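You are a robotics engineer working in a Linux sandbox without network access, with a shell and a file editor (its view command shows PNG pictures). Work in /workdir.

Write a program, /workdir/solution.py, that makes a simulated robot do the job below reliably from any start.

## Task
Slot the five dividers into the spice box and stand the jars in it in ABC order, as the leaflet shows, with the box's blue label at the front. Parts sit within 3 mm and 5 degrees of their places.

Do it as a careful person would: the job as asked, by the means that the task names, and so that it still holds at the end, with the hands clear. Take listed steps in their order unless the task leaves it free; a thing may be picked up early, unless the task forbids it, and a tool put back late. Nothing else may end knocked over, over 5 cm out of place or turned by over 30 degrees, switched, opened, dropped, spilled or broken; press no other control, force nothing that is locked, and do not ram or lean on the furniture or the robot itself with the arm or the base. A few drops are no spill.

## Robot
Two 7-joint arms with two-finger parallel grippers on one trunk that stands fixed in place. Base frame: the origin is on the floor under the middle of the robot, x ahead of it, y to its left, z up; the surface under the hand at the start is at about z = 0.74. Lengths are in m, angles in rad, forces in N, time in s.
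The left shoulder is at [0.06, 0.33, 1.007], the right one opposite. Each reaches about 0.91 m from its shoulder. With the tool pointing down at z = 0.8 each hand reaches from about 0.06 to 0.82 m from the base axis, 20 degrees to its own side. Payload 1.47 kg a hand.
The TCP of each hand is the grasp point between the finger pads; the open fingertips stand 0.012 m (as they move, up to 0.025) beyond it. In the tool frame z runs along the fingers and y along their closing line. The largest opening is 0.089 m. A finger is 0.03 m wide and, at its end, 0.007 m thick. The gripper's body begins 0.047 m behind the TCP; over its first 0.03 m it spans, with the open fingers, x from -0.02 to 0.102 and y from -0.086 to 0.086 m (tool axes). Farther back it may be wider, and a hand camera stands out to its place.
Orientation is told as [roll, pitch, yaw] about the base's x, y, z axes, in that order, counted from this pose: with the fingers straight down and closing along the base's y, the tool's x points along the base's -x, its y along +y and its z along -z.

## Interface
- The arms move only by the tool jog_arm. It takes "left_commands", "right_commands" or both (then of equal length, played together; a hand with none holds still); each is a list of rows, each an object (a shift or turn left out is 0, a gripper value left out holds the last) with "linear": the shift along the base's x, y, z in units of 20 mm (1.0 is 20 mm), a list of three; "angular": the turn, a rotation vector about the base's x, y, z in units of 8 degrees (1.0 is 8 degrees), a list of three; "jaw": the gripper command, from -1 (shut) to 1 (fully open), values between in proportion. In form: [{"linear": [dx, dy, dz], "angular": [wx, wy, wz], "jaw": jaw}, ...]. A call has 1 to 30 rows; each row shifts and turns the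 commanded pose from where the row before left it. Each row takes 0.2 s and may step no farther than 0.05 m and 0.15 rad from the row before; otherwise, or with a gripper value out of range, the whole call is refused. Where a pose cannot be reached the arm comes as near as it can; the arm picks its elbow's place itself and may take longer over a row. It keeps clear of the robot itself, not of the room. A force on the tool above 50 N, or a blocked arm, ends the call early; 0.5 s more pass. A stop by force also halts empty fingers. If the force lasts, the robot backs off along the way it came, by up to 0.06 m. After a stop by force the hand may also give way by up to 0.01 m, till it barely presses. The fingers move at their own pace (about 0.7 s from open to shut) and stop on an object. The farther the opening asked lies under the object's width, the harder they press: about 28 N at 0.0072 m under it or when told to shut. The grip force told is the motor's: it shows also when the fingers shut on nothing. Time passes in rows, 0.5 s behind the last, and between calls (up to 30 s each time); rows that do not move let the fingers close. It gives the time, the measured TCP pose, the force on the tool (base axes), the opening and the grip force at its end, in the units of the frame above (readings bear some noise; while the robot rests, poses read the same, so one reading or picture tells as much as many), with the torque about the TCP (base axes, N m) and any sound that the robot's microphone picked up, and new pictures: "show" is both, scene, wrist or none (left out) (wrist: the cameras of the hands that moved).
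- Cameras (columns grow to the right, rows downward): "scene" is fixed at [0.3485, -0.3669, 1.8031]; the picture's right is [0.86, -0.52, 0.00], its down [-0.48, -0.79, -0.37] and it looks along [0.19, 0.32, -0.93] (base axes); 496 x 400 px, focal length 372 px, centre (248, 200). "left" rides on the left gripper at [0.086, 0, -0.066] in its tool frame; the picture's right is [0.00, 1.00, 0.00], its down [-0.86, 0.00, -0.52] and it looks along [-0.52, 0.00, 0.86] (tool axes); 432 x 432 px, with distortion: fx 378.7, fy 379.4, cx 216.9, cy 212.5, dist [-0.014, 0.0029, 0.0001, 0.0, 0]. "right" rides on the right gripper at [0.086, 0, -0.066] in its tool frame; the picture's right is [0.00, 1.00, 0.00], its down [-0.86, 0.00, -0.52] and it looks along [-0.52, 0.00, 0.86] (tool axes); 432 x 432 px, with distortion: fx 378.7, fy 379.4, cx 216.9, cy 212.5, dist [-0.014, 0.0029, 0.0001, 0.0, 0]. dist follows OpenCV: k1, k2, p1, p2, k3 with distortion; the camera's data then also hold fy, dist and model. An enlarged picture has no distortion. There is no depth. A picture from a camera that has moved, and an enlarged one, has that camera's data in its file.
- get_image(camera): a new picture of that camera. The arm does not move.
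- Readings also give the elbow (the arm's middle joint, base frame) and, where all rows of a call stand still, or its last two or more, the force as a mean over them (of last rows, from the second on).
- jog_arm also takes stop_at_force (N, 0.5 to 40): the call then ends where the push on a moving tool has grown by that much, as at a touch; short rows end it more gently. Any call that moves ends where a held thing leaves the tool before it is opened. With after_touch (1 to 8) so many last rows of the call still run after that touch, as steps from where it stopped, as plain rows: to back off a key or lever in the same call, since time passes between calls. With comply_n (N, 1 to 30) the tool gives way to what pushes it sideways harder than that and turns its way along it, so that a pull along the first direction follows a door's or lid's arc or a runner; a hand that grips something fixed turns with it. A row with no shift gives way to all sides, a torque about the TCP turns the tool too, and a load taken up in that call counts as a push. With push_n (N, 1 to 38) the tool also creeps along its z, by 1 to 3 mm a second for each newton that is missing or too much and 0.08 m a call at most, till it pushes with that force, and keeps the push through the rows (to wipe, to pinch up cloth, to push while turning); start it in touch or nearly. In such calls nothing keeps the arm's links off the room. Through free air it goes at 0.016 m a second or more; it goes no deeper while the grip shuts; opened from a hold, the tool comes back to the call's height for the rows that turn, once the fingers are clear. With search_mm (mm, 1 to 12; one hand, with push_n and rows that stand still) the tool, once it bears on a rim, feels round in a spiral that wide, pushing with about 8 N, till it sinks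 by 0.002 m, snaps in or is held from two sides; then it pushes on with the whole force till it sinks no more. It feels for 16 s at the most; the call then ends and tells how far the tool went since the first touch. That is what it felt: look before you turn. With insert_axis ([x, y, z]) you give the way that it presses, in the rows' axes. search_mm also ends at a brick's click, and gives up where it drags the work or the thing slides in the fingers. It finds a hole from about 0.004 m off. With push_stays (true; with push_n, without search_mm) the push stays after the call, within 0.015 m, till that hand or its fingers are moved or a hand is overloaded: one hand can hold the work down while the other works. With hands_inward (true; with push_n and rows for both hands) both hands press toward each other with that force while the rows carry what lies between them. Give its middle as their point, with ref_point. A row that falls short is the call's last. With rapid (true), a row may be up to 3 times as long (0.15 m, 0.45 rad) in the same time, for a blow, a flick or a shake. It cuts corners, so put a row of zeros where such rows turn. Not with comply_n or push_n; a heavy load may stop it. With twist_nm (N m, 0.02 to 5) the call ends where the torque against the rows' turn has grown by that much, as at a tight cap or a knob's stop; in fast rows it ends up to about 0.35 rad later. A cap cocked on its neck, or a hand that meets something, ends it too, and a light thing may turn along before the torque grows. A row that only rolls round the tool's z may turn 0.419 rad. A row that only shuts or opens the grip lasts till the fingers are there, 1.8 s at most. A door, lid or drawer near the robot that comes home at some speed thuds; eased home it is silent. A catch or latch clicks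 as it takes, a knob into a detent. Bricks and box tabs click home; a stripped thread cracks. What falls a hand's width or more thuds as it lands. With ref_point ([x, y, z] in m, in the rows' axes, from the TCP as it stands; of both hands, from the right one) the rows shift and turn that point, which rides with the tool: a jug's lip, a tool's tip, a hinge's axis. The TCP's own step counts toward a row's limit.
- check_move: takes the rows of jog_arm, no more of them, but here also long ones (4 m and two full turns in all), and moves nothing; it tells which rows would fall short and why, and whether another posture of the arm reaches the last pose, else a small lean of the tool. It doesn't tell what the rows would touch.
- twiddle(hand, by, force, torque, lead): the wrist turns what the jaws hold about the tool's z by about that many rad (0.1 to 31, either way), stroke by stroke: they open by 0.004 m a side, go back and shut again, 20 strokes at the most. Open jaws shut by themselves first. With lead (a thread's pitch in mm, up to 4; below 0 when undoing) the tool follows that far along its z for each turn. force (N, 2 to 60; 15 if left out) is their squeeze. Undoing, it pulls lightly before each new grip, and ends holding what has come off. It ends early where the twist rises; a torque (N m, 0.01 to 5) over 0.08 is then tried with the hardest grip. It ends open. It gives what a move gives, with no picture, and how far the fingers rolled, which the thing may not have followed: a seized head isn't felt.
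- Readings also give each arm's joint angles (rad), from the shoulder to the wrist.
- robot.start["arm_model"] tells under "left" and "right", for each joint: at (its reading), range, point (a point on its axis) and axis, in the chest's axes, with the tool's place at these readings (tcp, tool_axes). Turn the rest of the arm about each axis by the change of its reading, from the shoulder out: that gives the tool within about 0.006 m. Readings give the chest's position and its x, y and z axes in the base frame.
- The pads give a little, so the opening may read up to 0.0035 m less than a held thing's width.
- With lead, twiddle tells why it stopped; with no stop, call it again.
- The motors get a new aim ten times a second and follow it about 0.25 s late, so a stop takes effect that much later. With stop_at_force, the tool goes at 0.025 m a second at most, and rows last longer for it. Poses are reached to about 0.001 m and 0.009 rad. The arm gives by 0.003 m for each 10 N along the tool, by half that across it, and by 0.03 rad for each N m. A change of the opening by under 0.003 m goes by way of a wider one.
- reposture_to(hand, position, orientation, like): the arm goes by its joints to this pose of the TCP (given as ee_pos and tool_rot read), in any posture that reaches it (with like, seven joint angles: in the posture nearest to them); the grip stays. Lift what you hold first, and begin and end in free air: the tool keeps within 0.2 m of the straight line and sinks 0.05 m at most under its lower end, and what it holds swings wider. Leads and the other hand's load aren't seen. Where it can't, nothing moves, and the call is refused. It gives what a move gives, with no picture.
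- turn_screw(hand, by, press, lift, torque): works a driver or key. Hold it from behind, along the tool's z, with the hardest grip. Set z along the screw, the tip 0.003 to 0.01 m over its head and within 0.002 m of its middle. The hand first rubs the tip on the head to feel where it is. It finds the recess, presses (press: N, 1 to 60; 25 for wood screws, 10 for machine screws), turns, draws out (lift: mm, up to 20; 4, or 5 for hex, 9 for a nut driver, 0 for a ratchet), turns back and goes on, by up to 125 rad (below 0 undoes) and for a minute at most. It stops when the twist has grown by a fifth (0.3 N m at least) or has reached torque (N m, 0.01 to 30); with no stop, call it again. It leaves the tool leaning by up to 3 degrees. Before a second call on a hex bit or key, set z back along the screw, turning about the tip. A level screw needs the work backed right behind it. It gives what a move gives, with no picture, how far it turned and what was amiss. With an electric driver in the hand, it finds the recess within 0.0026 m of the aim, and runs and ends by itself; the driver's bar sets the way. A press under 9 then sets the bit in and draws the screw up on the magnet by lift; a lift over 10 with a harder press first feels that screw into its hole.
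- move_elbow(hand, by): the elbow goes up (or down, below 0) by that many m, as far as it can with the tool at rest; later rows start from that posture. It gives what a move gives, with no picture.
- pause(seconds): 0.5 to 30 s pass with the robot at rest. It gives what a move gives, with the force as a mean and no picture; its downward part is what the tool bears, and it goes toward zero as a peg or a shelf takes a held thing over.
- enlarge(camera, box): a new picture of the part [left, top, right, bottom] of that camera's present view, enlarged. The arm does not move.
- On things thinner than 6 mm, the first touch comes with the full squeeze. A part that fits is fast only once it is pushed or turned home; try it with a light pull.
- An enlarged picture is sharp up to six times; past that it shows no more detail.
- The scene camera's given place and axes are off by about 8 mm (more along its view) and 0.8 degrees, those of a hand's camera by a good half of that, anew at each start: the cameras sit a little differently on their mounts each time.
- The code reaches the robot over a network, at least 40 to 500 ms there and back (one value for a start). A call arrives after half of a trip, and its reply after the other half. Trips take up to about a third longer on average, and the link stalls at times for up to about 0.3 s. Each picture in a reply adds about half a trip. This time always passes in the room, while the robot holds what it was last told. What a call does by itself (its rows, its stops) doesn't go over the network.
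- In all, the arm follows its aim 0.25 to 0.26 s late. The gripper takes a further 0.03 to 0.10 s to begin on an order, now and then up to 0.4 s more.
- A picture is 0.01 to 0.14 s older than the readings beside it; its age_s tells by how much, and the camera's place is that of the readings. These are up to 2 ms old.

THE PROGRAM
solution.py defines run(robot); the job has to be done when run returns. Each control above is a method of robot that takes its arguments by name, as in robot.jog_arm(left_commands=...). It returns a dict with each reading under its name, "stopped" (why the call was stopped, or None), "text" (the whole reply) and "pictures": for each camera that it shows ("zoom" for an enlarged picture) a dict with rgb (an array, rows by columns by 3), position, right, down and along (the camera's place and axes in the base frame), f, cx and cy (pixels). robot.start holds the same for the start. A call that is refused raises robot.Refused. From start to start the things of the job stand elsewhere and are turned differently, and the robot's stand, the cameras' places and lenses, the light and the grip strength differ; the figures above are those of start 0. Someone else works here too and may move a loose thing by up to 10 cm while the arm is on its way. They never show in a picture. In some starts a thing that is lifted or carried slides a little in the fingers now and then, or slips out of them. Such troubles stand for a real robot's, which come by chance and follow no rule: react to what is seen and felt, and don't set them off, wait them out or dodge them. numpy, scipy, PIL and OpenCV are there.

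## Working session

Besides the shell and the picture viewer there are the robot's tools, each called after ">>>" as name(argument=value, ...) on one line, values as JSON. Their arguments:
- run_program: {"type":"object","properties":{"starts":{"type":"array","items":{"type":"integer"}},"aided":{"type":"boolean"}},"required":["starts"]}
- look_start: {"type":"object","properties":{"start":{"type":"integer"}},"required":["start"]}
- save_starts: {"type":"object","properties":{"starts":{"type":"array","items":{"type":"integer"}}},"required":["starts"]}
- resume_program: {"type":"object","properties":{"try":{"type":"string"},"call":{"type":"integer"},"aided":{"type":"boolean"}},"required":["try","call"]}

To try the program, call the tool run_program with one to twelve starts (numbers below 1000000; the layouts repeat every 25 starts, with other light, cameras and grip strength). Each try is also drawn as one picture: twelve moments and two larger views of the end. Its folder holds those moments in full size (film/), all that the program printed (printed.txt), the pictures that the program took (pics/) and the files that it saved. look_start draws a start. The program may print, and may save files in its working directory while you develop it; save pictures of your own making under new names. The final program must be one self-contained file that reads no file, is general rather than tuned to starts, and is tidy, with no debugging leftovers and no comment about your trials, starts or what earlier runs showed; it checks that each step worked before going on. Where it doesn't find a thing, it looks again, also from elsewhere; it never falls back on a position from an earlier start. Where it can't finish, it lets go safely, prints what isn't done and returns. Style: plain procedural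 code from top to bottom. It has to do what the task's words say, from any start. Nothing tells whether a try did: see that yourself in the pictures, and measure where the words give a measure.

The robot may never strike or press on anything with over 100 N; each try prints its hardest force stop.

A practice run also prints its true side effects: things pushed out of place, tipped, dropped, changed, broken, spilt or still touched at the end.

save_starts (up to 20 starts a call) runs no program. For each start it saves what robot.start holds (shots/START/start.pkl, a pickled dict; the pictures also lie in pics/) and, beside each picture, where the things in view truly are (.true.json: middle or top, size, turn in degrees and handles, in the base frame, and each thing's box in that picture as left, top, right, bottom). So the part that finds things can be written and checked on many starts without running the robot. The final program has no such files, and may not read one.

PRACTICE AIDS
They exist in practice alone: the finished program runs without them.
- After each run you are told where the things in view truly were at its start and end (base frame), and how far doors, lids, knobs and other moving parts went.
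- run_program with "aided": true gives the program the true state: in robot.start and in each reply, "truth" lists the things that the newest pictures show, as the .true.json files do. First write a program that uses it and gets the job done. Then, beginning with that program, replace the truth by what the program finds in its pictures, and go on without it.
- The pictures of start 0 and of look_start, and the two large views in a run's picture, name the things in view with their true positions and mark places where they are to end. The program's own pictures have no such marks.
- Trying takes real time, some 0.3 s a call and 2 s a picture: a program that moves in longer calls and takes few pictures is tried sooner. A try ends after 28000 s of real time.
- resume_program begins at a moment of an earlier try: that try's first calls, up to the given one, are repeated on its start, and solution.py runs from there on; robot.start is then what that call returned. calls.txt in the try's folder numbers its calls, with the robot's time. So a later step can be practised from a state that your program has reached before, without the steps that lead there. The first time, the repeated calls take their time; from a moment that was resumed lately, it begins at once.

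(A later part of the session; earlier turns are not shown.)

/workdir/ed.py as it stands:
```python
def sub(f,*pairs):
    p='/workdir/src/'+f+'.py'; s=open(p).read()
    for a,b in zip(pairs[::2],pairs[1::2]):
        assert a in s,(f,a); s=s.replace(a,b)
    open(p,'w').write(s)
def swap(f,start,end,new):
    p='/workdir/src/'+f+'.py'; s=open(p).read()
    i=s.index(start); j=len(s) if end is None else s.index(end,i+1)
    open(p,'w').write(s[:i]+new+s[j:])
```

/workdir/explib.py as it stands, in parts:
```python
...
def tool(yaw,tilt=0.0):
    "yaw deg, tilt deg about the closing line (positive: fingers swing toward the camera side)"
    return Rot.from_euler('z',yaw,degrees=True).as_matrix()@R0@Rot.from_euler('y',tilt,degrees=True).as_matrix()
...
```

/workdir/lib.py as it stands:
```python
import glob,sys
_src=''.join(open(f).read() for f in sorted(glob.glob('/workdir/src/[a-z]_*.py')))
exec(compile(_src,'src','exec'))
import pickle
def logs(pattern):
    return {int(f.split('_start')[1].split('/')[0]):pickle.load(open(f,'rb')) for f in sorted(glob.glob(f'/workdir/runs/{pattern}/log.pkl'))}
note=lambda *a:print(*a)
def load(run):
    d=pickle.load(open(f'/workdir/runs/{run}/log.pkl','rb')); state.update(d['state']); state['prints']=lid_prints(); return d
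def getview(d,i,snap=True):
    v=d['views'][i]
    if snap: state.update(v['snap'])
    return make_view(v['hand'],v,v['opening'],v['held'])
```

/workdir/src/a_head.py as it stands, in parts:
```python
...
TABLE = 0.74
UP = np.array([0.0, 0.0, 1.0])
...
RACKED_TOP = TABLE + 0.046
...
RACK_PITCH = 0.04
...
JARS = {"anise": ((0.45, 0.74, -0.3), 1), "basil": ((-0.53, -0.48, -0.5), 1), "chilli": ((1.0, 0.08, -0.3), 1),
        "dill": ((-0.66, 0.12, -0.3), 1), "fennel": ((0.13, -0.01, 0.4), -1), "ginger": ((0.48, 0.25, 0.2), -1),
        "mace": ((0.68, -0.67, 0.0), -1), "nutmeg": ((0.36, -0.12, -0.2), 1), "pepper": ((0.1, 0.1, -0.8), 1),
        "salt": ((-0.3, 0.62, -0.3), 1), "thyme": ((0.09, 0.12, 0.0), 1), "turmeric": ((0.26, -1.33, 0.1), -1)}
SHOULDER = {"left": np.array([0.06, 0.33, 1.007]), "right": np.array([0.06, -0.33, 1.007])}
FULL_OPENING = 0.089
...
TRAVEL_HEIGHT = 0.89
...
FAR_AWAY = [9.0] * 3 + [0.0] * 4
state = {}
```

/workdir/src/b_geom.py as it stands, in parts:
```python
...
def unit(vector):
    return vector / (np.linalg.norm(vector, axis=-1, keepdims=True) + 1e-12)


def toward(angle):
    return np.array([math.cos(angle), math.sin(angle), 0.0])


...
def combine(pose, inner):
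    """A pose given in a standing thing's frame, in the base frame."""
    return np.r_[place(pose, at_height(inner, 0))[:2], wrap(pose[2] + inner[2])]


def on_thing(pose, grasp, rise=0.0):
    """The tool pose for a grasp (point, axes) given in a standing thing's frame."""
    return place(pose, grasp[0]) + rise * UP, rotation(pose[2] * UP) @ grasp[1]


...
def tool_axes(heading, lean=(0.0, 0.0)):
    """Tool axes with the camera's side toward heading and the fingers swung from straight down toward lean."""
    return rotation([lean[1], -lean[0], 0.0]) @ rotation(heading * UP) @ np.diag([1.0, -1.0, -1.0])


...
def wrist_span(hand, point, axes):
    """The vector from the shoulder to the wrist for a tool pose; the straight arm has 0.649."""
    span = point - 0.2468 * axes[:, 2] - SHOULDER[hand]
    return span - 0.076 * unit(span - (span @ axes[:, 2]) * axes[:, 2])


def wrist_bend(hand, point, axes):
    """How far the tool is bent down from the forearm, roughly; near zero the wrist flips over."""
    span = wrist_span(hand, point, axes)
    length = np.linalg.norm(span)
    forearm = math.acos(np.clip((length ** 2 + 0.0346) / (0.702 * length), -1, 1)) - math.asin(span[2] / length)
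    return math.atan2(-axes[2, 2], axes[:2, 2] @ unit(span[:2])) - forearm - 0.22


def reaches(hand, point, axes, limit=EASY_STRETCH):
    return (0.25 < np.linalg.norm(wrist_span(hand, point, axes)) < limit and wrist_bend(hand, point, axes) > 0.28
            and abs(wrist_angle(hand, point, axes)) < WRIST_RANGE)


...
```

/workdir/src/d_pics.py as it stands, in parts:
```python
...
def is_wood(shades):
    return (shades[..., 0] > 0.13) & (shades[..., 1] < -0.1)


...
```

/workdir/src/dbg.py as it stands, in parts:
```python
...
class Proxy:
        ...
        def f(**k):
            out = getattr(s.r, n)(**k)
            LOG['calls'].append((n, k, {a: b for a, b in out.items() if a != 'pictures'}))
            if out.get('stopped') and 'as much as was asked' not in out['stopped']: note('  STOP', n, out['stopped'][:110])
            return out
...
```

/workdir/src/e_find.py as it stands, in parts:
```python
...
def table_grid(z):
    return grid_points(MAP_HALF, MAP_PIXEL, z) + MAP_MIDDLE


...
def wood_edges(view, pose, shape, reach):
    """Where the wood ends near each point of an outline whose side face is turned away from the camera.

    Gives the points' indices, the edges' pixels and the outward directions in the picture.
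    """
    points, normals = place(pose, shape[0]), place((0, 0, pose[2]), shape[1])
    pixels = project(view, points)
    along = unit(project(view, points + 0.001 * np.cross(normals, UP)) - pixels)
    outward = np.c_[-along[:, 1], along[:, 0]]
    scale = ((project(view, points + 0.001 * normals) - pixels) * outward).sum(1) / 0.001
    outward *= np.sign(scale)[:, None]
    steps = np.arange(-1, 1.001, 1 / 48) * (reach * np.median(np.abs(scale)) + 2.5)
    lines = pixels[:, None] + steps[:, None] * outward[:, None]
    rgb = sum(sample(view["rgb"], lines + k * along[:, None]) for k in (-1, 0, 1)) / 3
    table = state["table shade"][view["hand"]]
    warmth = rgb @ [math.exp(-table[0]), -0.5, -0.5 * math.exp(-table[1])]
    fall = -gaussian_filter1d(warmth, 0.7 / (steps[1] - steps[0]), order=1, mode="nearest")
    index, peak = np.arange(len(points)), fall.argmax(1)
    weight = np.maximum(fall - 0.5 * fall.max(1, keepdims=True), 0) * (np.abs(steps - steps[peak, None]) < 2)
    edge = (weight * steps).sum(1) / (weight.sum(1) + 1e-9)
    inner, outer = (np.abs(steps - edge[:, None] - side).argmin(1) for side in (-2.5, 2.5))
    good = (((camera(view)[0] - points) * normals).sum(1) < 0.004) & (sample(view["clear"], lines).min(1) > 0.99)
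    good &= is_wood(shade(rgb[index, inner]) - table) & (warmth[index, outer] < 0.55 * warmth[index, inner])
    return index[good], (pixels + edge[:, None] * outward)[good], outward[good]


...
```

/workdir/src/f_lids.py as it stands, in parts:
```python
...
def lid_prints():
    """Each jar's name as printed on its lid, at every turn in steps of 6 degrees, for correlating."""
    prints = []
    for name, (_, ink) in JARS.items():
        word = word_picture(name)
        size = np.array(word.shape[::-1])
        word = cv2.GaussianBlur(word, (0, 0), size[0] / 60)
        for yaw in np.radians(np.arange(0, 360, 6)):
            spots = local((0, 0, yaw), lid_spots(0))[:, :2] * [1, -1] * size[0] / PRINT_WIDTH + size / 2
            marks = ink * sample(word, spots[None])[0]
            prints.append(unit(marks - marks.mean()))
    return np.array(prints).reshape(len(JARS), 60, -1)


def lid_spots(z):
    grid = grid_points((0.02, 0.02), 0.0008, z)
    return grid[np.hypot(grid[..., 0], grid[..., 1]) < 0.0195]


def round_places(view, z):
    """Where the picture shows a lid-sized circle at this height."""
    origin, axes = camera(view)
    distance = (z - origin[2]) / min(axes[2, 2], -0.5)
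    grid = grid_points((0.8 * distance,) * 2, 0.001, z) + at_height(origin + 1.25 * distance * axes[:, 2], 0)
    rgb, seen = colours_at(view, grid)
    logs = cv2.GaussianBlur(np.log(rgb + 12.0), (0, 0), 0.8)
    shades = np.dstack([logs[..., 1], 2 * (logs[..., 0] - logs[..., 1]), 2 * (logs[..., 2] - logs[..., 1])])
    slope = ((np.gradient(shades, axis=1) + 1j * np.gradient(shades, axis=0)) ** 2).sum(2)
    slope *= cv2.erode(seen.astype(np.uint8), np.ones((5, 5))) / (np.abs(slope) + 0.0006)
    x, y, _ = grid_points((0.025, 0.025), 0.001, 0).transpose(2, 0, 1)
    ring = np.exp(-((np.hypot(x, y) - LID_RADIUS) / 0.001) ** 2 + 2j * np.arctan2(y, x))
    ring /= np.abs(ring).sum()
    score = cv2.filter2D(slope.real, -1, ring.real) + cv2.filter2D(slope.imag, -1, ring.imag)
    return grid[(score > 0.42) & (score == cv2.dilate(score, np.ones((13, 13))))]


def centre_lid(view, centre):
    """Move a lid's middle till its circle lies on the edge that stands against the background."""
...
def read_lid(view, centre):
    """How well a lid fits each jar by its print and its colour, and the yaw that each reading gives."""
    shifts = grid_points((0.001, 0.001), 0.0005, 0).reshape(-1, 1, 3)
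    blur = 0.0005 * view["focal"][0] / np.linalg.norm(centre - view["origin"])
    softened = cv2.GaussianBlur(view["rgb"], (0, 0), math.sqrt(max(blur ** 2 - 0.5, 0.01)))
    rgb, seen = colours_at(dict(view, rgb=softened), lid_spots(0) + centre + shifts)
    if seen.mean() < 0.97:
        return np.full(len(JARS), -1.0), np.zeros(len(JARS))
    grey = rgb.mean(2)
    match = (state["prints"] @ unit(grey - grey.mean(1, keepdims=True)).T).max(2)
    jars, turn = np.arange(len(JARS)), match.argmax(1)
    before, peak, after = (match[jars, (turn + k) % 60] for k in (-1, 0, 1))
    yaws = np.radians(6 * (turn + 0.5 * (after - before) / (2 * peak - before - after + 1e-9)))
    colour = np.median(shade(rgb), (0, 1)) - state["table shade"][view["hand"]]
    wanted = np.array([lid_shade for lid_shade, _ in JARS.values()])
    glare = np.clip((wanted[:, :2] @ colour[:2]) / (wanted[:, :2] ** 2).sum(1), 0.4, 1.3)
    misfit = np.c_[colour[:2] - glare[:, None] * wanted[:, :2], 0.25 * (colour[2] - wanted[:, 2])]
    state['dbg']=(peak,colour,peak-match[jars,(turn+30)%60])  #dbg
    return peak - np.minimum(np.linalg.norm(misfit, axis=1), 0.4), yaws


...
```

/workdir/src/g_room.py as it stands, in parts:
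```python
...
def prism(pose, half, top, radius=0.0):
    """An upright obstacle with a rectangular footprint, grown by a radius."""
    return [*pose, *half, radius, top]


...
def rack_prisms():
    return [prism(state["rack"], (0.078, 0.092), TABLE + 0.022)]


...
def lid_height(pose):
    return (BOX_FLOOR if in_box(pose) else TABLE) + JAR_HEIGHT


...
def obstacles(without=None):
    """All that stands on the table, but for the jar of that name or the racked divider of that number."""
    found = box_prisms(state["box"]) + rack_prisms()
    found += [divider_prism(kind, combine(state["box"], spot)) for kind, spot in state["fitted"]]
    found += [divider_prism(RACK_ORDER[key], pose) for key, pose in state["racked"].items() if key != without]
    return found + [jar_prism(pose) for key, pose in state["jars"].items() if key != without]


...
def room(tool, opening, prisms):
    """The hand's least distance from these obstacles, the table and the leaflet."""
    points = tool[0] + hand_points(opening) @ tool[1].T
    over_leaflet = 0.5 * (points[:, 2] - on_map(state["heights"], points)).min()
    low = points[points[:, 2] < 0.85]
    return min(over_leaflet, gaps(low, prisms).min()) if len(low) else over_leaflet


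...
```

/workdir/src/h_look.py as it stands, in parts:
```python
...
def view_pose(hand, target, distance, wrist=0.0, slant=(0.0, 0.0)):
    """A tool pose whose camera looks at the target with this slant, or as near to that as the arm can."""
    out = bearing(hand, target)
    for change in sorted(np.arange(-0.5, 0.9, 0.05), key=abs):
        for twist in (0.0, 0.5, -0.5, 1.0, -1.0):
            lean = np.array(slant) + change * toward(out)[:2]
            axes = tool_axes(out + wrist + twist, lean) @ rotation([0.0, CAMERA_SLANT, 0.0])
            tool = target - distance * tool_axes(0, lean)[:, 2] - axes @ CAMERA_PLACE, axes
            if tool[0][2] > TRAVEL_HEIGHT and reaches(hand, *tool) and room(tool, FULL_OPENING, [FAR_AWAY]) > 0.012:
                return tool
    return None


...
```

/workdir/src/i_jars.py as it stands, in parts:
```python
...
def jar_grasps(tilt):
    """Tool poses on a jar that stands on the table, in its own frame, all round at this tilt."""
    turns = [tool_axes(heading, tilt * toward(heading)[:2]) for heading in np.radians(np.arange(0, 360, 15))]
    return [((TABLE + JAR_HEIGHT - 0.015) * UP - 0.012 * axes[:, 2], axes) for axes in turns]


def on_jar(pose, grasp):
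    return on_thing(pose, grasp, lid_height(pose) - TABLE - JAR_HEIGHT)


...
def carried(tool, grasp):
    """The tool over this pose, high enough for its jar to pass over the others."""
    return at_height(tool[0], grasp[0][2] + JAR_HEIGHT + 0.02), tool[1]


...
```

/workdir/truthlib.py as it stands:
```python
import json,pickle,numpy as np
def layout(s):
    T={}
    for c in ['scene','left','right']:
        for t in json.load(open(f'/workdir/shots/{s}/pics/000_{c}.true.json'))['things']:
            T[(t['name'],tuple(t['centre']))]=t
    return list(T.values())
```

View /workdir/v/a.png

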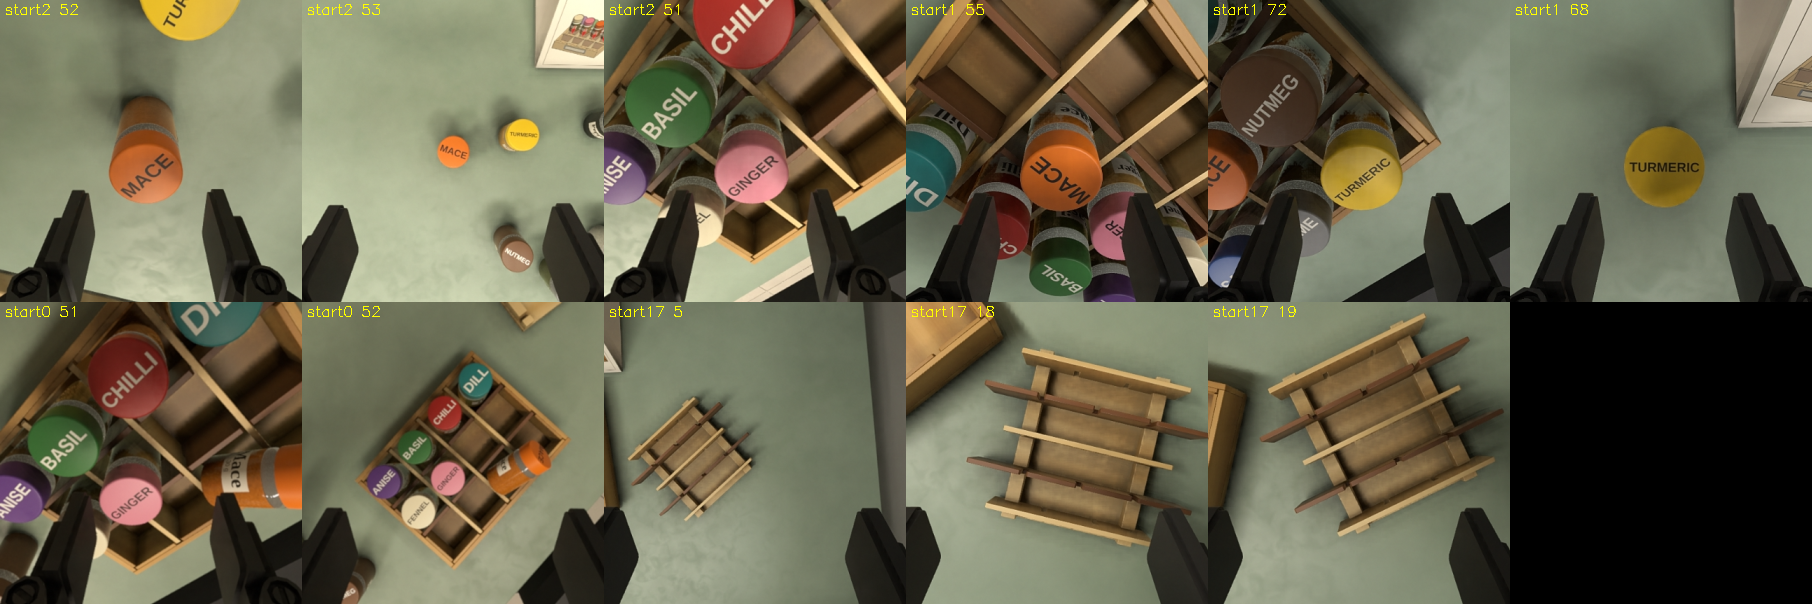

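```bash
cd /workdir && python - <<'E'
from lib import *
S=pickle.load(open('shots/0/start.pkl','rb'))
for h in ('left','right'):
    m=S['arm_model'][h]
    print(h,{k:v for k,v in m.items() if k!='joints'})
    for j in m['joints']: print('  ',j)
for run in ('016_start1','016_start2'):
  d=load(run)
  for h in ('left','right'):
    Q=np.array([r[h+'_joint angles'] for n,a,r in d['calls'] if n=='jog_arm']); print(run,h,Q.min(0),Q.max(0))
E
```

```text
left {'at': [1.31755, -0.39706, -1.03219, 2.05268, -0.35029, 1.31598, -2.72795], 'range': [[-3.05433, 3.05433], [-2.02458, 2.05949], [-3.05433, 3.05433], [-0.05236, 3.15905], [-3.05433, 3.05433], [-1.65806, 3.10669], [-3.05433, 3.05433]], 'point': [[0.06, 0.33, 0.0], [0.06, 0.33, 0.0], [0.0316, 0.4397, 0.2702], [0.0815, 0.4269, 0.2806], [0.4125, 0.3108, 0.2649], [0.4125, 0.3108, 0.2649], [0.4821, 0.2803, 0.1679]], 'axis': [[0.0, 0.0, -1.0], [0.9681, 0.2506, 0.0], [0.0969, -0.3743, -0.9222], [0.2982, 0.8949, -0.3319], [-0.8863, 0.3887, 0.2517], [0.4017, 0.9158, 0.0003], [-0.0005, -0.0001, 1.0]], 'slides': [False, False, False, False, False, False, False], 'tcp': [0.4822, 0.2803, 0.0181], 'tool_axes': [[-1.0, -0.0003, -0.0005], [-0.0003, 1.0, 0.0001], [0.0005, 0.0001, -1.0]]}Traceback (most recent call last):
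  File "<stdin>", line 6, in <module>
KeyError: 'joints'
```

```bash
cd /workdir && cat > t10.py <<'E'
from lib import *
from truthlib import layout
def setup(s):
    T=layout(s); b=[t for t in T if t['name']=='spice box'][0]; P=lambda t:np.r_[t['centre'][:2],math.radians(t['yaw'])]
    D=[t for t in T if 'divider' in t['name']]
    rack=np.r_[np.mean([t['centre'][:2] for t in D],0),math.radians(D[0]['yaw'])]
    G=table_grid(0)
    state.update(box=P(b),rack=rack,fitted=[],racked={k: combine(rack, (0, (k - 2) * RACK_PITCH, 0)) for k in range(5)},jars={t['name'].split()[0]:P(t) for t in T if 'jar' in t['name']},heights=np.full(G.shape[:2],TABLE),surface=(G[...,0]>0.30)&(G[...,1]<0.56)&(G[...,0]<0.95))
if __name__=='__main__':
  setup(12)
  for key in (3,4):
    for pitch in (0,0.25,0.45,0.6):
        axes=tool_axes(0,pitch*toward(0)[:2]); grasp=(RACKED_TOP-0.008)*UP-0.012*axes[:,2],axes
        print(key,pitch,[np.linalg.norm(wrist_span('right',*on_thing(state['racked'][key],grasp,r))).round(3) for r in (0,0.05,0.085)],room(on_thing(state['racked'][key],grasp),0.028,obstacles(key)).round(4))
  for s,n in ((12,'fennel'),(4,'pepper')):
    setup(s)
    for h in SHOULDER:
      for tilt in (45,58,66):
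        r=sorted((np.linalg.norm(wrist_span(h,*on_jar(state['jars'][n],g))).round(3),np.linalg.norm(wrist_span(h,*carried(on_jar(state['jars'][n],g),g))).round(3),wrist_bend(h,*on_jar(state['jars'][n],g)).__round__(2),room(on_jar(state['jars'][n],g),0.055,obstacles(n)).round(3)) for g in jar_grasps(math.radians(tilt)))[:2]
        print(s,n,state['jars'][n],h,tilt,np.array(r).tolist())
E
python t10.py
```

```text
3 0 [np.float64(0.636), np.float64(0.64), np.float64(0.645)] 0.003
3 0.25 [np.float64(0.606), np.float64(0.609), np.float64(0.613)] -0.0003
3 0.45 [np.float64(0.587), np.float64(0.588), np.float64(0.592)] -0.0022
3 0.6 [np.float64(0.576), np.float64(0.576), np.float64(0.578)] -0.0032
4 0 [np.float64(0.671), np.float64(0.675), np.float64(0.68)] 0.003
4 0.25 [np.float64(0.642), np.float64(0.645), np.float64(0.649)] -0.0003
4 0.45 [np.float64(0.624), np.float64(0.625), np.float64(0.628)] -0.0022
4 0.6 [np.float64(0.613), np.float64(0.613), np.float64(0.616)] -0.0032
12 fennel [ 0.914       0.333      -0.10471976] left 45 [[0.623, 0.619, 0.19, 0.023], [0.623, 0.62, 0.2, 0.023]]
12 fennel [ 0.914       0.333      -0.10471976] left 58 [[0.609, 0.596, -0.19, 0.008], [0.609, 0.597, -0.18, 0.01]]
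12 fennel [ 0.914       0.333      -0.10471976] left 66 [[0.609, 0.591, -0.38, 0.005], [0.609, 0.591, -0.37, 0.008]]
12 fennel [ 0.914       0.333      -0.10471976] right 45 [[0.848, 0.845, 0.48, 0.011], [0.852, 0.849, 0.5, 0.02]]
12 fennel [ 0.914       0.333      -0.10471976] right 58 [[0.832, 0.822, 0.18, -0.008], [0.834, 0.826, 0.21, 0.012]]
12 fennel [ 0.914       0.333      -0.10471976] right 66 [[0.831, 0.817, -0.0, -0.009], [0.831, 0.819, 0.03, 0.009]]
4 pepper [ 0.876      -0.04        3.01941961] left 45 [[0.664, 0.66, 0.45, 0.023], [0.667, 0.663, 0.48, 0.023]]
4 pepper [ 0.876      -0.04        3.01941961] left 58 [[0.65, 0.637, 0.14, 0.008], [0.651, 0.64, 0.17, 0.012]]
4 pepper [ 0.876      -0.04        3.01941961] left 66 [[0.649, 0.634, -0.02, -0.002], [0.65, 0.636, 0.01, 0.0]]
4 pepper [ 0.876      -0.04        3.01941961] right 45 [[0.634, 0.63, 0.25, 0.023], [0.636, 0.633, 0.29, 0.023]]
4 pepper [ 0.876      -0.04        3.01941961] right 58 [[0.62, 0.607, -0.14, 0.012], [0.622, 0.61, -0.11, 0.012]]
4 pepper [ 0.876      -0.04        3.01941961] right 66 [[0.62, 0.604, -0.3, -0.003], [0.621, 0.607, -0.26, -0.003]]
```

```bash
cd /workdir && python - <<'E'
from ed import *
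sub('b_geom',"wrist_bend(hand, point, axes) > 0.28","wrist_bend(hand, point, axes) > 0.12")
sub('h_look',"""            if tool[0][2] > TRAVEL_HEIGHT and reaches(hand, *tool) and room(tool, FULL_OPENING, [FAR_AWAY]) > 0.012:
                return tool""","""            if tool[0][2] > TRAVEL_HEIGHT and reaches(hand, *tool) and wrist_bend(hand, *tool) > 0.3:
                if room(tool, FULL_OPENING, [FAR_AWAY]) > 0.012:
                    return tool""")
sub('g_room','''    return [prism(state["rack"], (0.078, 0.092), TABLE + 0.022)]''','''    rails = [prism(combine(state["rack"], (x, 0, 0)), (0.008, 0.092), TABLE + 0.03) for x in (-0.06, 0.06)]
    return rails + [prism(state["rack"], (0.068, 0.092), TABLE + 0.008)]''')
sub('d_pics',"(shades[..., 0] > 0.13) & (shades[..., 1] < -0.1)","(shades[..., 0] > 0.13) & (shades[..., 1] < np.minimum(shades[..., 0] - 0.27, 0.02))")
sub('f_lids',"prints.append(unit(marks - marks.mean()))","prints.append(marks)","return np.array(prints).reshape(len(JARS), 60, -1)","return fine_detail(np.array(prints)).reshape(len(JARS), 60, -1)",
 "    grey = rgb.mean(2)\n","","unit(grey - grey.mean(1, keepdims=True)).T","fine_detail(rgb.mean(2)).T",
 "def round_places","""def fine_detail(marks):
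    \"\"\"Brightness over a lid (last axis) without the slow changes that the light makes, scaled to length one.\"\"\"
    x, y, _ = 50 * lid_spots(0).T
    slow = np.linalg.qr(np.c_[np.ones_like(x), x, y, x * y, x * x, y * y])[0]
    return unit(marks - marks @ slow @ slow.T)


def round_places""",
 "np.minimum(np.linalg.norm(misfit, axis=1), 0.4)","np.clip(0.7 * np.linalg.norm(misfit, axis=1) - 0.05, 0, 0.35)","0.25 * (colour[2] - wanted[:, 2])","0.2 * (colour[2] - wanted[:, 2])",
 "word = cv2.GaussianBlur(word, (0, 0), size[0] / 60)","word = cv2.GaussianBlur(word if ink > 0 else cv2.erode(word, np.ones((5, 5))), (0, 0), size[0] / 60)")
E
cat > t11.py <<'E'
from lib import *
import collections
names=list(JARS); C=collections.defaultdict(list); F=[]
for run in sys.argv[1:]:
    d=load(run)
    for i,p in enumerate(d['views']):
        if p['snap'].get('table shade',{}).get(p['hand']) is None or not p['snap']['jars']: continue
        v=getview(d,i); J=d['views'][min(i+1,len(d['views'])-1)]['snap']['jars']; J0=p['snap']['jars']
        for z in (0.818,0.83):
            if not any(abs(lid_height(q)-z)<1e-3 for q in J0.values()): continue
            for c in round_places(v,z):
                if abs(lid_height(c)-z)>1e-3: continue
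                c=centre_lid(v,c); f,y=read_lid(v,c); k=f.argmax()
                if f[k]==-1: continue
                near=[m for K in (J,J0) for m,q in K.items() if np.linalg.norm(q[:2]-c[:2])<0.004]
                if near:
                    j=names.index(near[0]); C[near[0]].append((f[j],state['dbg'][0][j],state['dbg'][2][j],f[j]-np.delete(f,j).max()))
                    if f[j]<0.55: print(run,i,near[0],np.round(C[near[0]][-1],2),state['dbg'][1].round(2))
                else:
                    F.append(f[k])
                    if f[k]>0.4: print('false',run,i,names[k],f[k].round(2),c.round(3))
for n in names: a=np.array(C[n]); print(n,len(a),np.median(a,0).round(2),a.min(0).round(2))
E
python t11.py 016_start0 016_start1 016_start2 016_start17
```

```text
false 016_start0 34 anise 0.91 [0.585 0.272 0.818]
false 016_start0 57 nutmeg 0.43 [ 0.443 -0.122  0.83 ]
016_start0 58 nutmeg [0.53 0.53 0.12 0.16] [ 0.32 -0.12 -0.46]
false 016_start1 67 mace 0.43 [ 0.368 -0.164  0.83 ]
false 016_start2 49 anise 0.49 [ 0.513 -0.004  0.83 ]
anise 15 [0.91 0.91 0.32 0.58] [0.85 0.85 0.26 0.53]
basil 24 [0.93 0.93 0.43 0.57] [0.87 0.87 0.35 0.48]
chilli 14 [0.94 0.94 0.38 0.62] [0.9  0.9  0.32 0.46]
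dill 12 [0.94 0.94 0.47 0.75] [0.9  0.9  0.43 0.7 ]
fennel 17 [0.89 0.89 0.24 0.3 ] [0.82 0.85 0.22 0.26]
ginger 18 [0.89 0.9  0.2  0.48] [0.78 0.78 0.15 0.4 ]
mace 27 [0.82 0.85 0.44 0.69] [0.75 0.83 0.41 0.52]
nutmeg 8 [0.91 0.93 0.2  0.31] [0.53 0.53 0.12 0.16]
pepper 5 [0.91 0.91 0.24 0.23] [0.88 0.89 0.18 0.19]
salt 8 [0.84 0.87 0.48 0.64] [0.82 0.82 0.47 0.56]
thyme 11 [0.9  0.9  0.25 0.36] [0.82 0.82 0.19 0.29]
turmeric 19 [0.9  0.9  0.14 0.55] [0.74 0.74 0.1  0.47]
```

```bash
cd /workdir && ls && wc -l src/*.py && cat build.py && cat src/a_head.py src/b_geom.py src/c_move.py
```

```text
build.py
cal0.py
cal26.npy
dv.py
e1.py
e2.py
e3.py
e4.py
e5.py
e6.py
ed.py
explib.py
lib.py
mont.py
ortho_hand.py
pics
prep.py
runs
shots
show.py
solution.py
src
start0
t1.py
t10.py
t11.py
t2.py
t3.py
t4.py
t5.py
t6.py
t7.py
t8.py
t9.py
truthlib.py
v
   78 src/a_head.py
  120 src/b_geom.py
  121 src/c_move.py
   78 src/d_pics.py
   32 src/dbg.py
  123 src/e_find.py
  106 src/f_lids.py
  101 src/g_room.py
  159 src/h_look.py
  181 src/i_jars.py
   99 src/j_box.py
  112 src/k_div.py
   24 src/z_run.py
 1334 total
import glob,sys
src=''.join(open(f).read() for f in sorted(glob.glob('/workdir/src/[a-z]_*.py')))
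if 'final' in sys.argv:
    src=''.join(l for l in src.splitlines(True) if not l.rstrip().endswith('#dbg')).rstrip()+'\n'
else:
    src+=''.join(open(f).read() for f in sys.argv[1:])+open('/workdir/src/dbg.py').read()
compile(src,'solution.py','exec'); open('/workdir/solution.py','w').write(src); print(len(src.splitlines()),'lines')
"""Slot the five dividers into the spice box and stand the jars in it in ABC order.

The hand cameras are first calibrated on the box. The box is then drawn to where the arms reach it, with its
label to the front. The parts go in in the leaflet's order; each is looked at before it is taken and after it
is placed. Lengths are in m and angles in rad, in the base frame unless said otherwise.
"""
import functools
import itertools
import math

import cv2
import numpy as np
from scipy.ndimage import binary_closing, binary_erosion, binary_opening, gaussian_filter1d
from scipy.optimize import least_squares
from scipy.spatial.transform import Rotation

TABLE = 0.74
UP = np.array([0.0, 0.0, 1.0])

# The box's own frame: x along its length, y from the label's side to the back.
BOX_HALF = np.array([0.1235, 0.0945])
BOX_RIM = TABLE + 0.052
BOX_FLOOR = TABLE + 0.012
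BOX_WALL = 0.01
BOX_FRONT_YAW = -math.pi / 2
PITCH = 0.058

DIVIDER_LENGTH = {"long": 0.233, "short": 0.175}
DIVIDER_HEIGHT = 0.040
DIVIDER_THICK = 0.005
RACKED_TOP = TABLE + 0.046
SEAT_RISE = BOX_RIM - RACKED_TOP

RACK_PITCH = 0.04
RACK_ORDER = ("short", "long", "short", "long", "short")
GROOVES = [("long", (0.0, PITCH / 2, 0.0)), ("long", (0.0, -PITCH / 2, 0.0)), ("short", (-PITCH, 0.0, math.pi / 2)),
           ("short", (0.0, 0.0, math.pi / 2)), ("short", (PITCH, 0.0, math.pi / 2))]

JAR_RADIUS = 0.0215
JAR_HEIGHT = 0.078
LID_RADIUS = 0.0211
LID_FIT = 0.5
PRINT_WIDTH = 0.0376

# The space before, the width of and the space after each letter of the lids' type, where a capital is 69 high.
LETTERS = {"A": (2, 68, 2), "B": (7, 61, 4), "C": (4, 65, 3), "D": (7, 61, 4), "E": (7, 56, 4), "F": (7, 50, 4),
           "G": (4, 67, 7), "H": (7, 58, 7), "I": (7, 14, 7), "L": (7, 51, 3), "M": (7, 69, 7), "N": (7, 58, 7),
           "P": (7, 56, 4), "R": (7, 63, 2), "S": (3, 60, 4), "T": (1, 59, 1), "U": (6, 60, 6), "Y": (2, 63, 2)}

# In ABC order: the lid's shade against the table's, and whether its print is lighter (1) or darker (-1) than it.
JARS = {"anise": ((0.45, 0.74, -0.3), 1), "basil": ((-0.53, -0.48, -0.5), 1), "chilli": ((1.0, 0.08, -0.3), 1),
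        "dill": ((-0.66, 0.12, -0.3), 1), "fennel": ((0.13, -0.01, 0.4), -1), "ginger": ((0.48, 0.25, 0.2), -1),
        "mace": ((0.68, -0.67, 0.0), -1), "nutmeg": ((0.36, -0.12, -0.2), 1), "pepper": ((0.1, 0.1, -0.8), 1),
        "salt": ((-0.3, 0.62, -0.3), 1), "thyme": ((0.09, 0.12, 0.0), 1), "turmeric": ((0.26, -1.33, 0.1), -1)}

SHOULDER = {"left": np.array([0.06, 0.33, 1.007]), "right": np.array([0.06, -0.33, 1.007])}
FULL_OPENING = 0.089
CAMERA_PLACE = np.array([0.086, 0.0, -0.066])
CAMERA_SLANT = 0.543
EASY_STRETCH = 0.625
FULL_STRETCH = 0.644
WRIST_RANGE = math.radians(155)

TRAVEL_HEIGHT = 0.89
JAR_OPENING = 0.055
DIVIDER_OPENING = 0.028
DIVIDER_LIFT = 0.085
DIVIDER_TRIES = [(0.0, 0.0), (0.001, 0.0), (-0.001, 0.0), (0.0, 0.001), (0.0, -0.001), (0.002, 0.0), (-0.002, 0.0)]

MAP_MIDDLE = np.array([0.64, 0.0, 0.0])
MAP_HALF = (0.44, 0.76)
MAP_PIXEL = 0.004
SURVEY_SPOTS = {"left": [(0.52, 0.33), (0.78, 0.33), (0.78, 0.05)], "right": [(0.52, -0.05), (0.78, -0.2), (0.58, -0.38)]}
FAR_AWAY = [9.0] * 3 + [0.0] * 4

state = {}


# ---------------------------------------------------------------- geometry

def wrap(angle):
    return (angle + math.pi) % (2 * math.pi) - math.pi


def unit(vector):
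    return vector / (np.linalg.norm(vector, axis=-1, keepdims=True) + 1e-12)


def toward(angle):
    return np.array([math.cos(angle), math.sin(angle), 0.0])


def angle_of(vector):
    return math.atan2(vector[1], vector[0])


def at_height(point, z):
    return np.array([point[0], point[1], z])


def rotation(vector):
    return Rotation.from_rotvec(vector).as_matrix()


def turn_between(axes_from, axes_to):
    return Rotation.from_matrix(axes_to @ axes_from.T).as_rotvec()


def place(pose, points):
    """Points of a standing thing's own frame (z as in the base frame) in the base frame; pose is x, y, yaw."""
    return np.asarray(points, float) @ rotation(pose[2] * UP).T + [pose[0], pose[1], 0.0]


def local(pose, points):
    return (np.asarray(points, float) - [pose[0], pose[1], 0.0]) @ rotation(pose[2] * UP)


def combine(pose, inner):
    """A pose given in a standing thing's frame, in the base frame."""
    return np.r_[place(pose, at_height(inner, 0))[:2], wrap(pose[2] + inner[2])]


def on_thing(pose, grasp, rise=0.0):
    """The tool pose for a grasp (point, axes) given in a standing thing's frame."""
    return place(pose, grasp[0]) + rise * UP, rotation(pose[2] * UP) @ grasp[1]


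def shifted(tool, shift):
    return tool[0] + shift, tool[1]


def tool_axes(heading, lean=(0.0, 0.0)):
    """Tool axes with the camera's side toward heading and the fingers swung from straight down toward lean."""
    return rotation([lean[1], -lean[0], 0.0]) @ rotation(heading * UP) @ np.diag([1.0, -1.0, -1.0])


def heading_and_lean(axes):
    lean = unit(axes[:2, 2]) * math.acos(np.clip(-axes[2, 2], -1, 1))
    return angle_of(rotation([-lean[1], lean[0], 0.0]) @ axes[:, 0]), lean


def bearing(hand, point):
    return angle_of(point[:2] - SHOULDER[hand][:2])


def wrist_angle(hand, point, axes):
    """How far the last joint is from the middle of its range, roughly."""
    return wrap(heading_and_lean(axes)[0] - bearing(hand, point))


def wrist_span(hand, point, axes):
    """The vector from the shoulder to the wrist for a tool pose; the straight arm has 0.649."""
    span = point - 0.2468 * axes[:, 2] - SHOULDER[hand]
    return span - 0.076 * unit(span - (span @ axes[:, 2]) * axes[:, 2])


def wrist_bend(hand, point, axes):
    """How far the tool is bent down from the forearm, roughly; near zero the wrist flips over."""
    span = wrist_span(hand, point, axes)
    length = np.linalg.norm(span)
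    forearm = math.acos(np.clip((length ** 2 + 0.0346) / (0.702 * length), -1, 1)) - math.asin(span[2] / length)
    return math.atan2(-axes[2, 2], axes[:2, 2] @ unit(span[:2])) - forearm - 0.22


def reaches(hand, point, axes, limit=EASY_STRETCH):
    return (0.25 < np.linalg.norm(wrist_span(hand, point, axes)) < limit and wrist_bend(hand, point, axes) > 0.12
            and abs(wrist_angle(hand, point, axes)) < WRIST_RANGE)


def fingertip(opening):
    """How far the fingertips stand beyond the TCP."""
    return float(np.interp(opening, [0.0, 0.03, 0.05, 0.07, 0.089], [0.025, 0.025, 0.023, 0.019, 0.012]))


def hand_blocks(opening):
    """The hand as blocks (low corner, high corner) in the tool frame, the fingers' parts first."""
    tip, pad = fingertip(opening), opening / 2
    knuckle = 0.054 + 0.38 * opening
    finger = [((-0.015, pad, tip - 0.042), (0.015, pad + 0.007, tip)),
              ((-0.009, pad + 0.007, tip - 0.046), (0.009, pad + 0.013, tip - 0.010)),
              ((-0.015, pad - 0.002, tip - 0.075), (0.015, pad + 0.018, tip - 0.041)),
              ((-0.007, pad, tip - 0.075), (0.007, pad + 0.030, tip - 0.052)),
              ((-0.007, pad, tip - 0.095), (0.007, knuckle, tip - 0.062))]
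    mirrored = [((low[0], -high[1], low[2]), (high[0], -low[1], high[2])) for low, high in finger]
    body = [((-0.025, -0.053, -0.085), (0.025, 0.053, -0.047)),
            ((-0.058, -0.053, -0.125), (0.040, 0.053, -0.083)),
            ((-0.040, -0.055, -0.295), (0.040, 0.055, -0.125)),
            ((0.072, -0.016, -0.100), (0.112, 0.016, -0.062)),
            ((0.040, -0.006, -0.125), (0.080, 0.006, -0.090))]
    return np.array(finger + mirrored + body)


def block_points(low, high, spacing):
    ticks = [np.linspace(a, b, int(math.ceil((b - a) / spacing)) + 1) for a, b in zip(low, high)]
    grid = np.stack(np.meshgrid(*ticks, indexing="ij"), -1).reshape(-1, 3)
    return grid[((grid == low) | (grid == high)).any(1)]


# ---------------------------------------------------------------- moving

def reading(hand, name):
    return state["reply"][hand + "_" + name]


def tool_pose(hand):
    axes = Rotation.from_euler("xyz", reading(hand, "tool_rot")).as_matrix() @ np.diag([-1.0, 1.0, -1.0])
    return np.array(reading(hand, "ee_pos")), axes


def row(shift=(0.0, 0.0, 0.0), turn=(0.0, 0.0, 0.0)):
    return {"linear": [float(v) / 0.02 for v in shift], "angular": [math.degrees(v) / 8 for v in turn]}


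def jog(hand, rows, **options):
    """Play rows on one hand; gives why it was stopped, or None."""
    for first in range(0, len(rows), 30):
        part = {hand + "_commands": rows[first:first + 30]}
        state["reply"] = state["robot"].jog_arm(**part, **options)
        if state["reply"]["stopped"]:
            state["aim"][hand] = tool_pose(hand)
            break
    return state["reply"]["stopped"]


def leg(hand, start, goal, wrist, speed):
    """Tool poses, a row apart, from start to goal; the wrist stays within its range. Gives its last angle too."""
    (heading, lean), (_, goal_lean) = heading_and_lean(start[1]), heading_and_lean(goal[1])
    swing = wrap(bearing(hand, goal[0]) - bearing(hand, start[0]))
    turn = wrist_angle(hand, *goal) - wrist + swing
    if abs(wrap(turn)) < 0.2:
        turn = wrap(turn)
    upright = np.allclose(start[1][2], goal[1][2], atol=0.06)
    if upright:
        goal_lean = rotation(-turn * UP)[:2, :2] @ goal_lean
    angle = np.linalg.norm(goal_lean - lean) + abs(turn)
    steps = max(np.linalg.norm(goal[0] - start[0]) / (0.2 * speed), angle / 0.135, 1e-6)
    weights = np.ones(math.ceil(steps)) if steps < 2 else np.r_[0.35, 0.7, np.ones(math.ceil(steps) - 2), 0.7, 0.35]
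    poses = []
    for t in np.cumsum(weights) / weights.sum():
        swung = rotation(upright * t * turn * UP)[:2, :2] @ (lean + t * (goal_lean - lean))
        poses.append((start[0] + t * (goal[0] - start[0]), tool_axes(heading + t * turn, swung)))
    return poses, wrist + turn - swing


def route(hand, goals, speed):
    start = state["aim"][hand]
    joint = reading(hand, "joint angles")[6] * (1 if hand == "left" else -1)
    wrist = joint + wrap(wrist_angle(hand, *start) - joint)
    poses = [start]
    for goal in goals:
        more, wrist = leg(hand, poses[-1], goal, wrist, speed)
        poses += more
    return poses


def move(hand, goals, speed=0.2, opening=None, rest=0, **options):
    """Take the tool through the goals (point, axes); gives why it was stopped, or None."""
    poses = route(hand, goals, speed)
    rows = [row(b[0] - a[0], turn_between(a[1], b[1])) for a, b in zip(poses, poses[1:])]
    rows += [row() for _ in range(rest)]
    if opening is not None:
        rows[0]["jaw"] = 2 * opening / FULL_OPENING - 1
    state["aim"][hand] = poses[-1]
    return jog(hand, rows, **options)


def set_opening(hand, opening):
    jog(hand, [{"jaw": 2 * opening / FULL_OPENING - 1}])
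    return reading(hand, "gripper_width")


def miss(hand, goal):
    """How far the tool is from a pose, with its turn counted at a divider's length."""
    point, axes = tool_pose(hand)
    return np.linalg.norm(np.r_[goal[0] - point, 0.1 * turn_between(axes, goal[1])])


def settle(hand, goal, within=0.0008, tries=4):
    """Correct the tool's pose by its readings, since the joints stick a little; gives why it was stopped."""
    for attempt in range(tries):
        note('  settle', hand, attempt, (1000 * (goal[0] - tool_pose(hand)[0])).round(1), np.degrees(turn_between(tool_pose(hand)[1], goal[1])).round(2))  #dbg
        if miss(hand, goal) < within:
            break
        state["aim"][hand] = tool_pose(hand)
        if move(hand, [goal], rest=1):
            return state["reply"]["stopped"]
    state["aim"][hand] = goal
    return None


def travel(hand, goal, height=TRAVEL_HEIGHT, speed=0.2, opening=None):
    """Go to a tool pose by way of a safe height; gives why it was stopped, or None."""
    ends = state["aim"][hand], goal
    ways = [(at_height(point, height), axes) for point, axes in ends if point[2] < height - 0.002]
    stopped = move(hand, ways + [goal], speed, opening, rest=1)
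    if not stopped and miss(hand, goal) > 0.004:
        note('  travel missed', hand, goal[0].round(3), round(miss(hand, goal), 4), reading(hand, "joint angles"))  #dbg
        stopped = settle(hand, goal, 0.004, 2)
    return stopped


def park(hand):
    side = 1 if hand == "left" else -1
    goal = np.array([0.3, 0.55 * side, 1.05]), tool_axes(0.7 * side)
    if miss(hand, goal) > 0.02:
        travel(hand, goal, 0.95)
    joints = reading(hand, "joint angles")
    if joints[5] < 0 or abs(joints[4]) > 1.8:
        note('  reposture', hand, joints)  #dbg
        state["reply"] = state["robot"].reposture_to(hand=hand, position=goal[0].tolist(), orientation=[0.0, 0.0, 0.0],
                                                     like=state["first joints"][hand])
        state["aim"][hand] = tool_pose(hand)


def use(hand):
    """Get the other arm out of this one's way."""
    park("right" if hand == "left" else "left")
```

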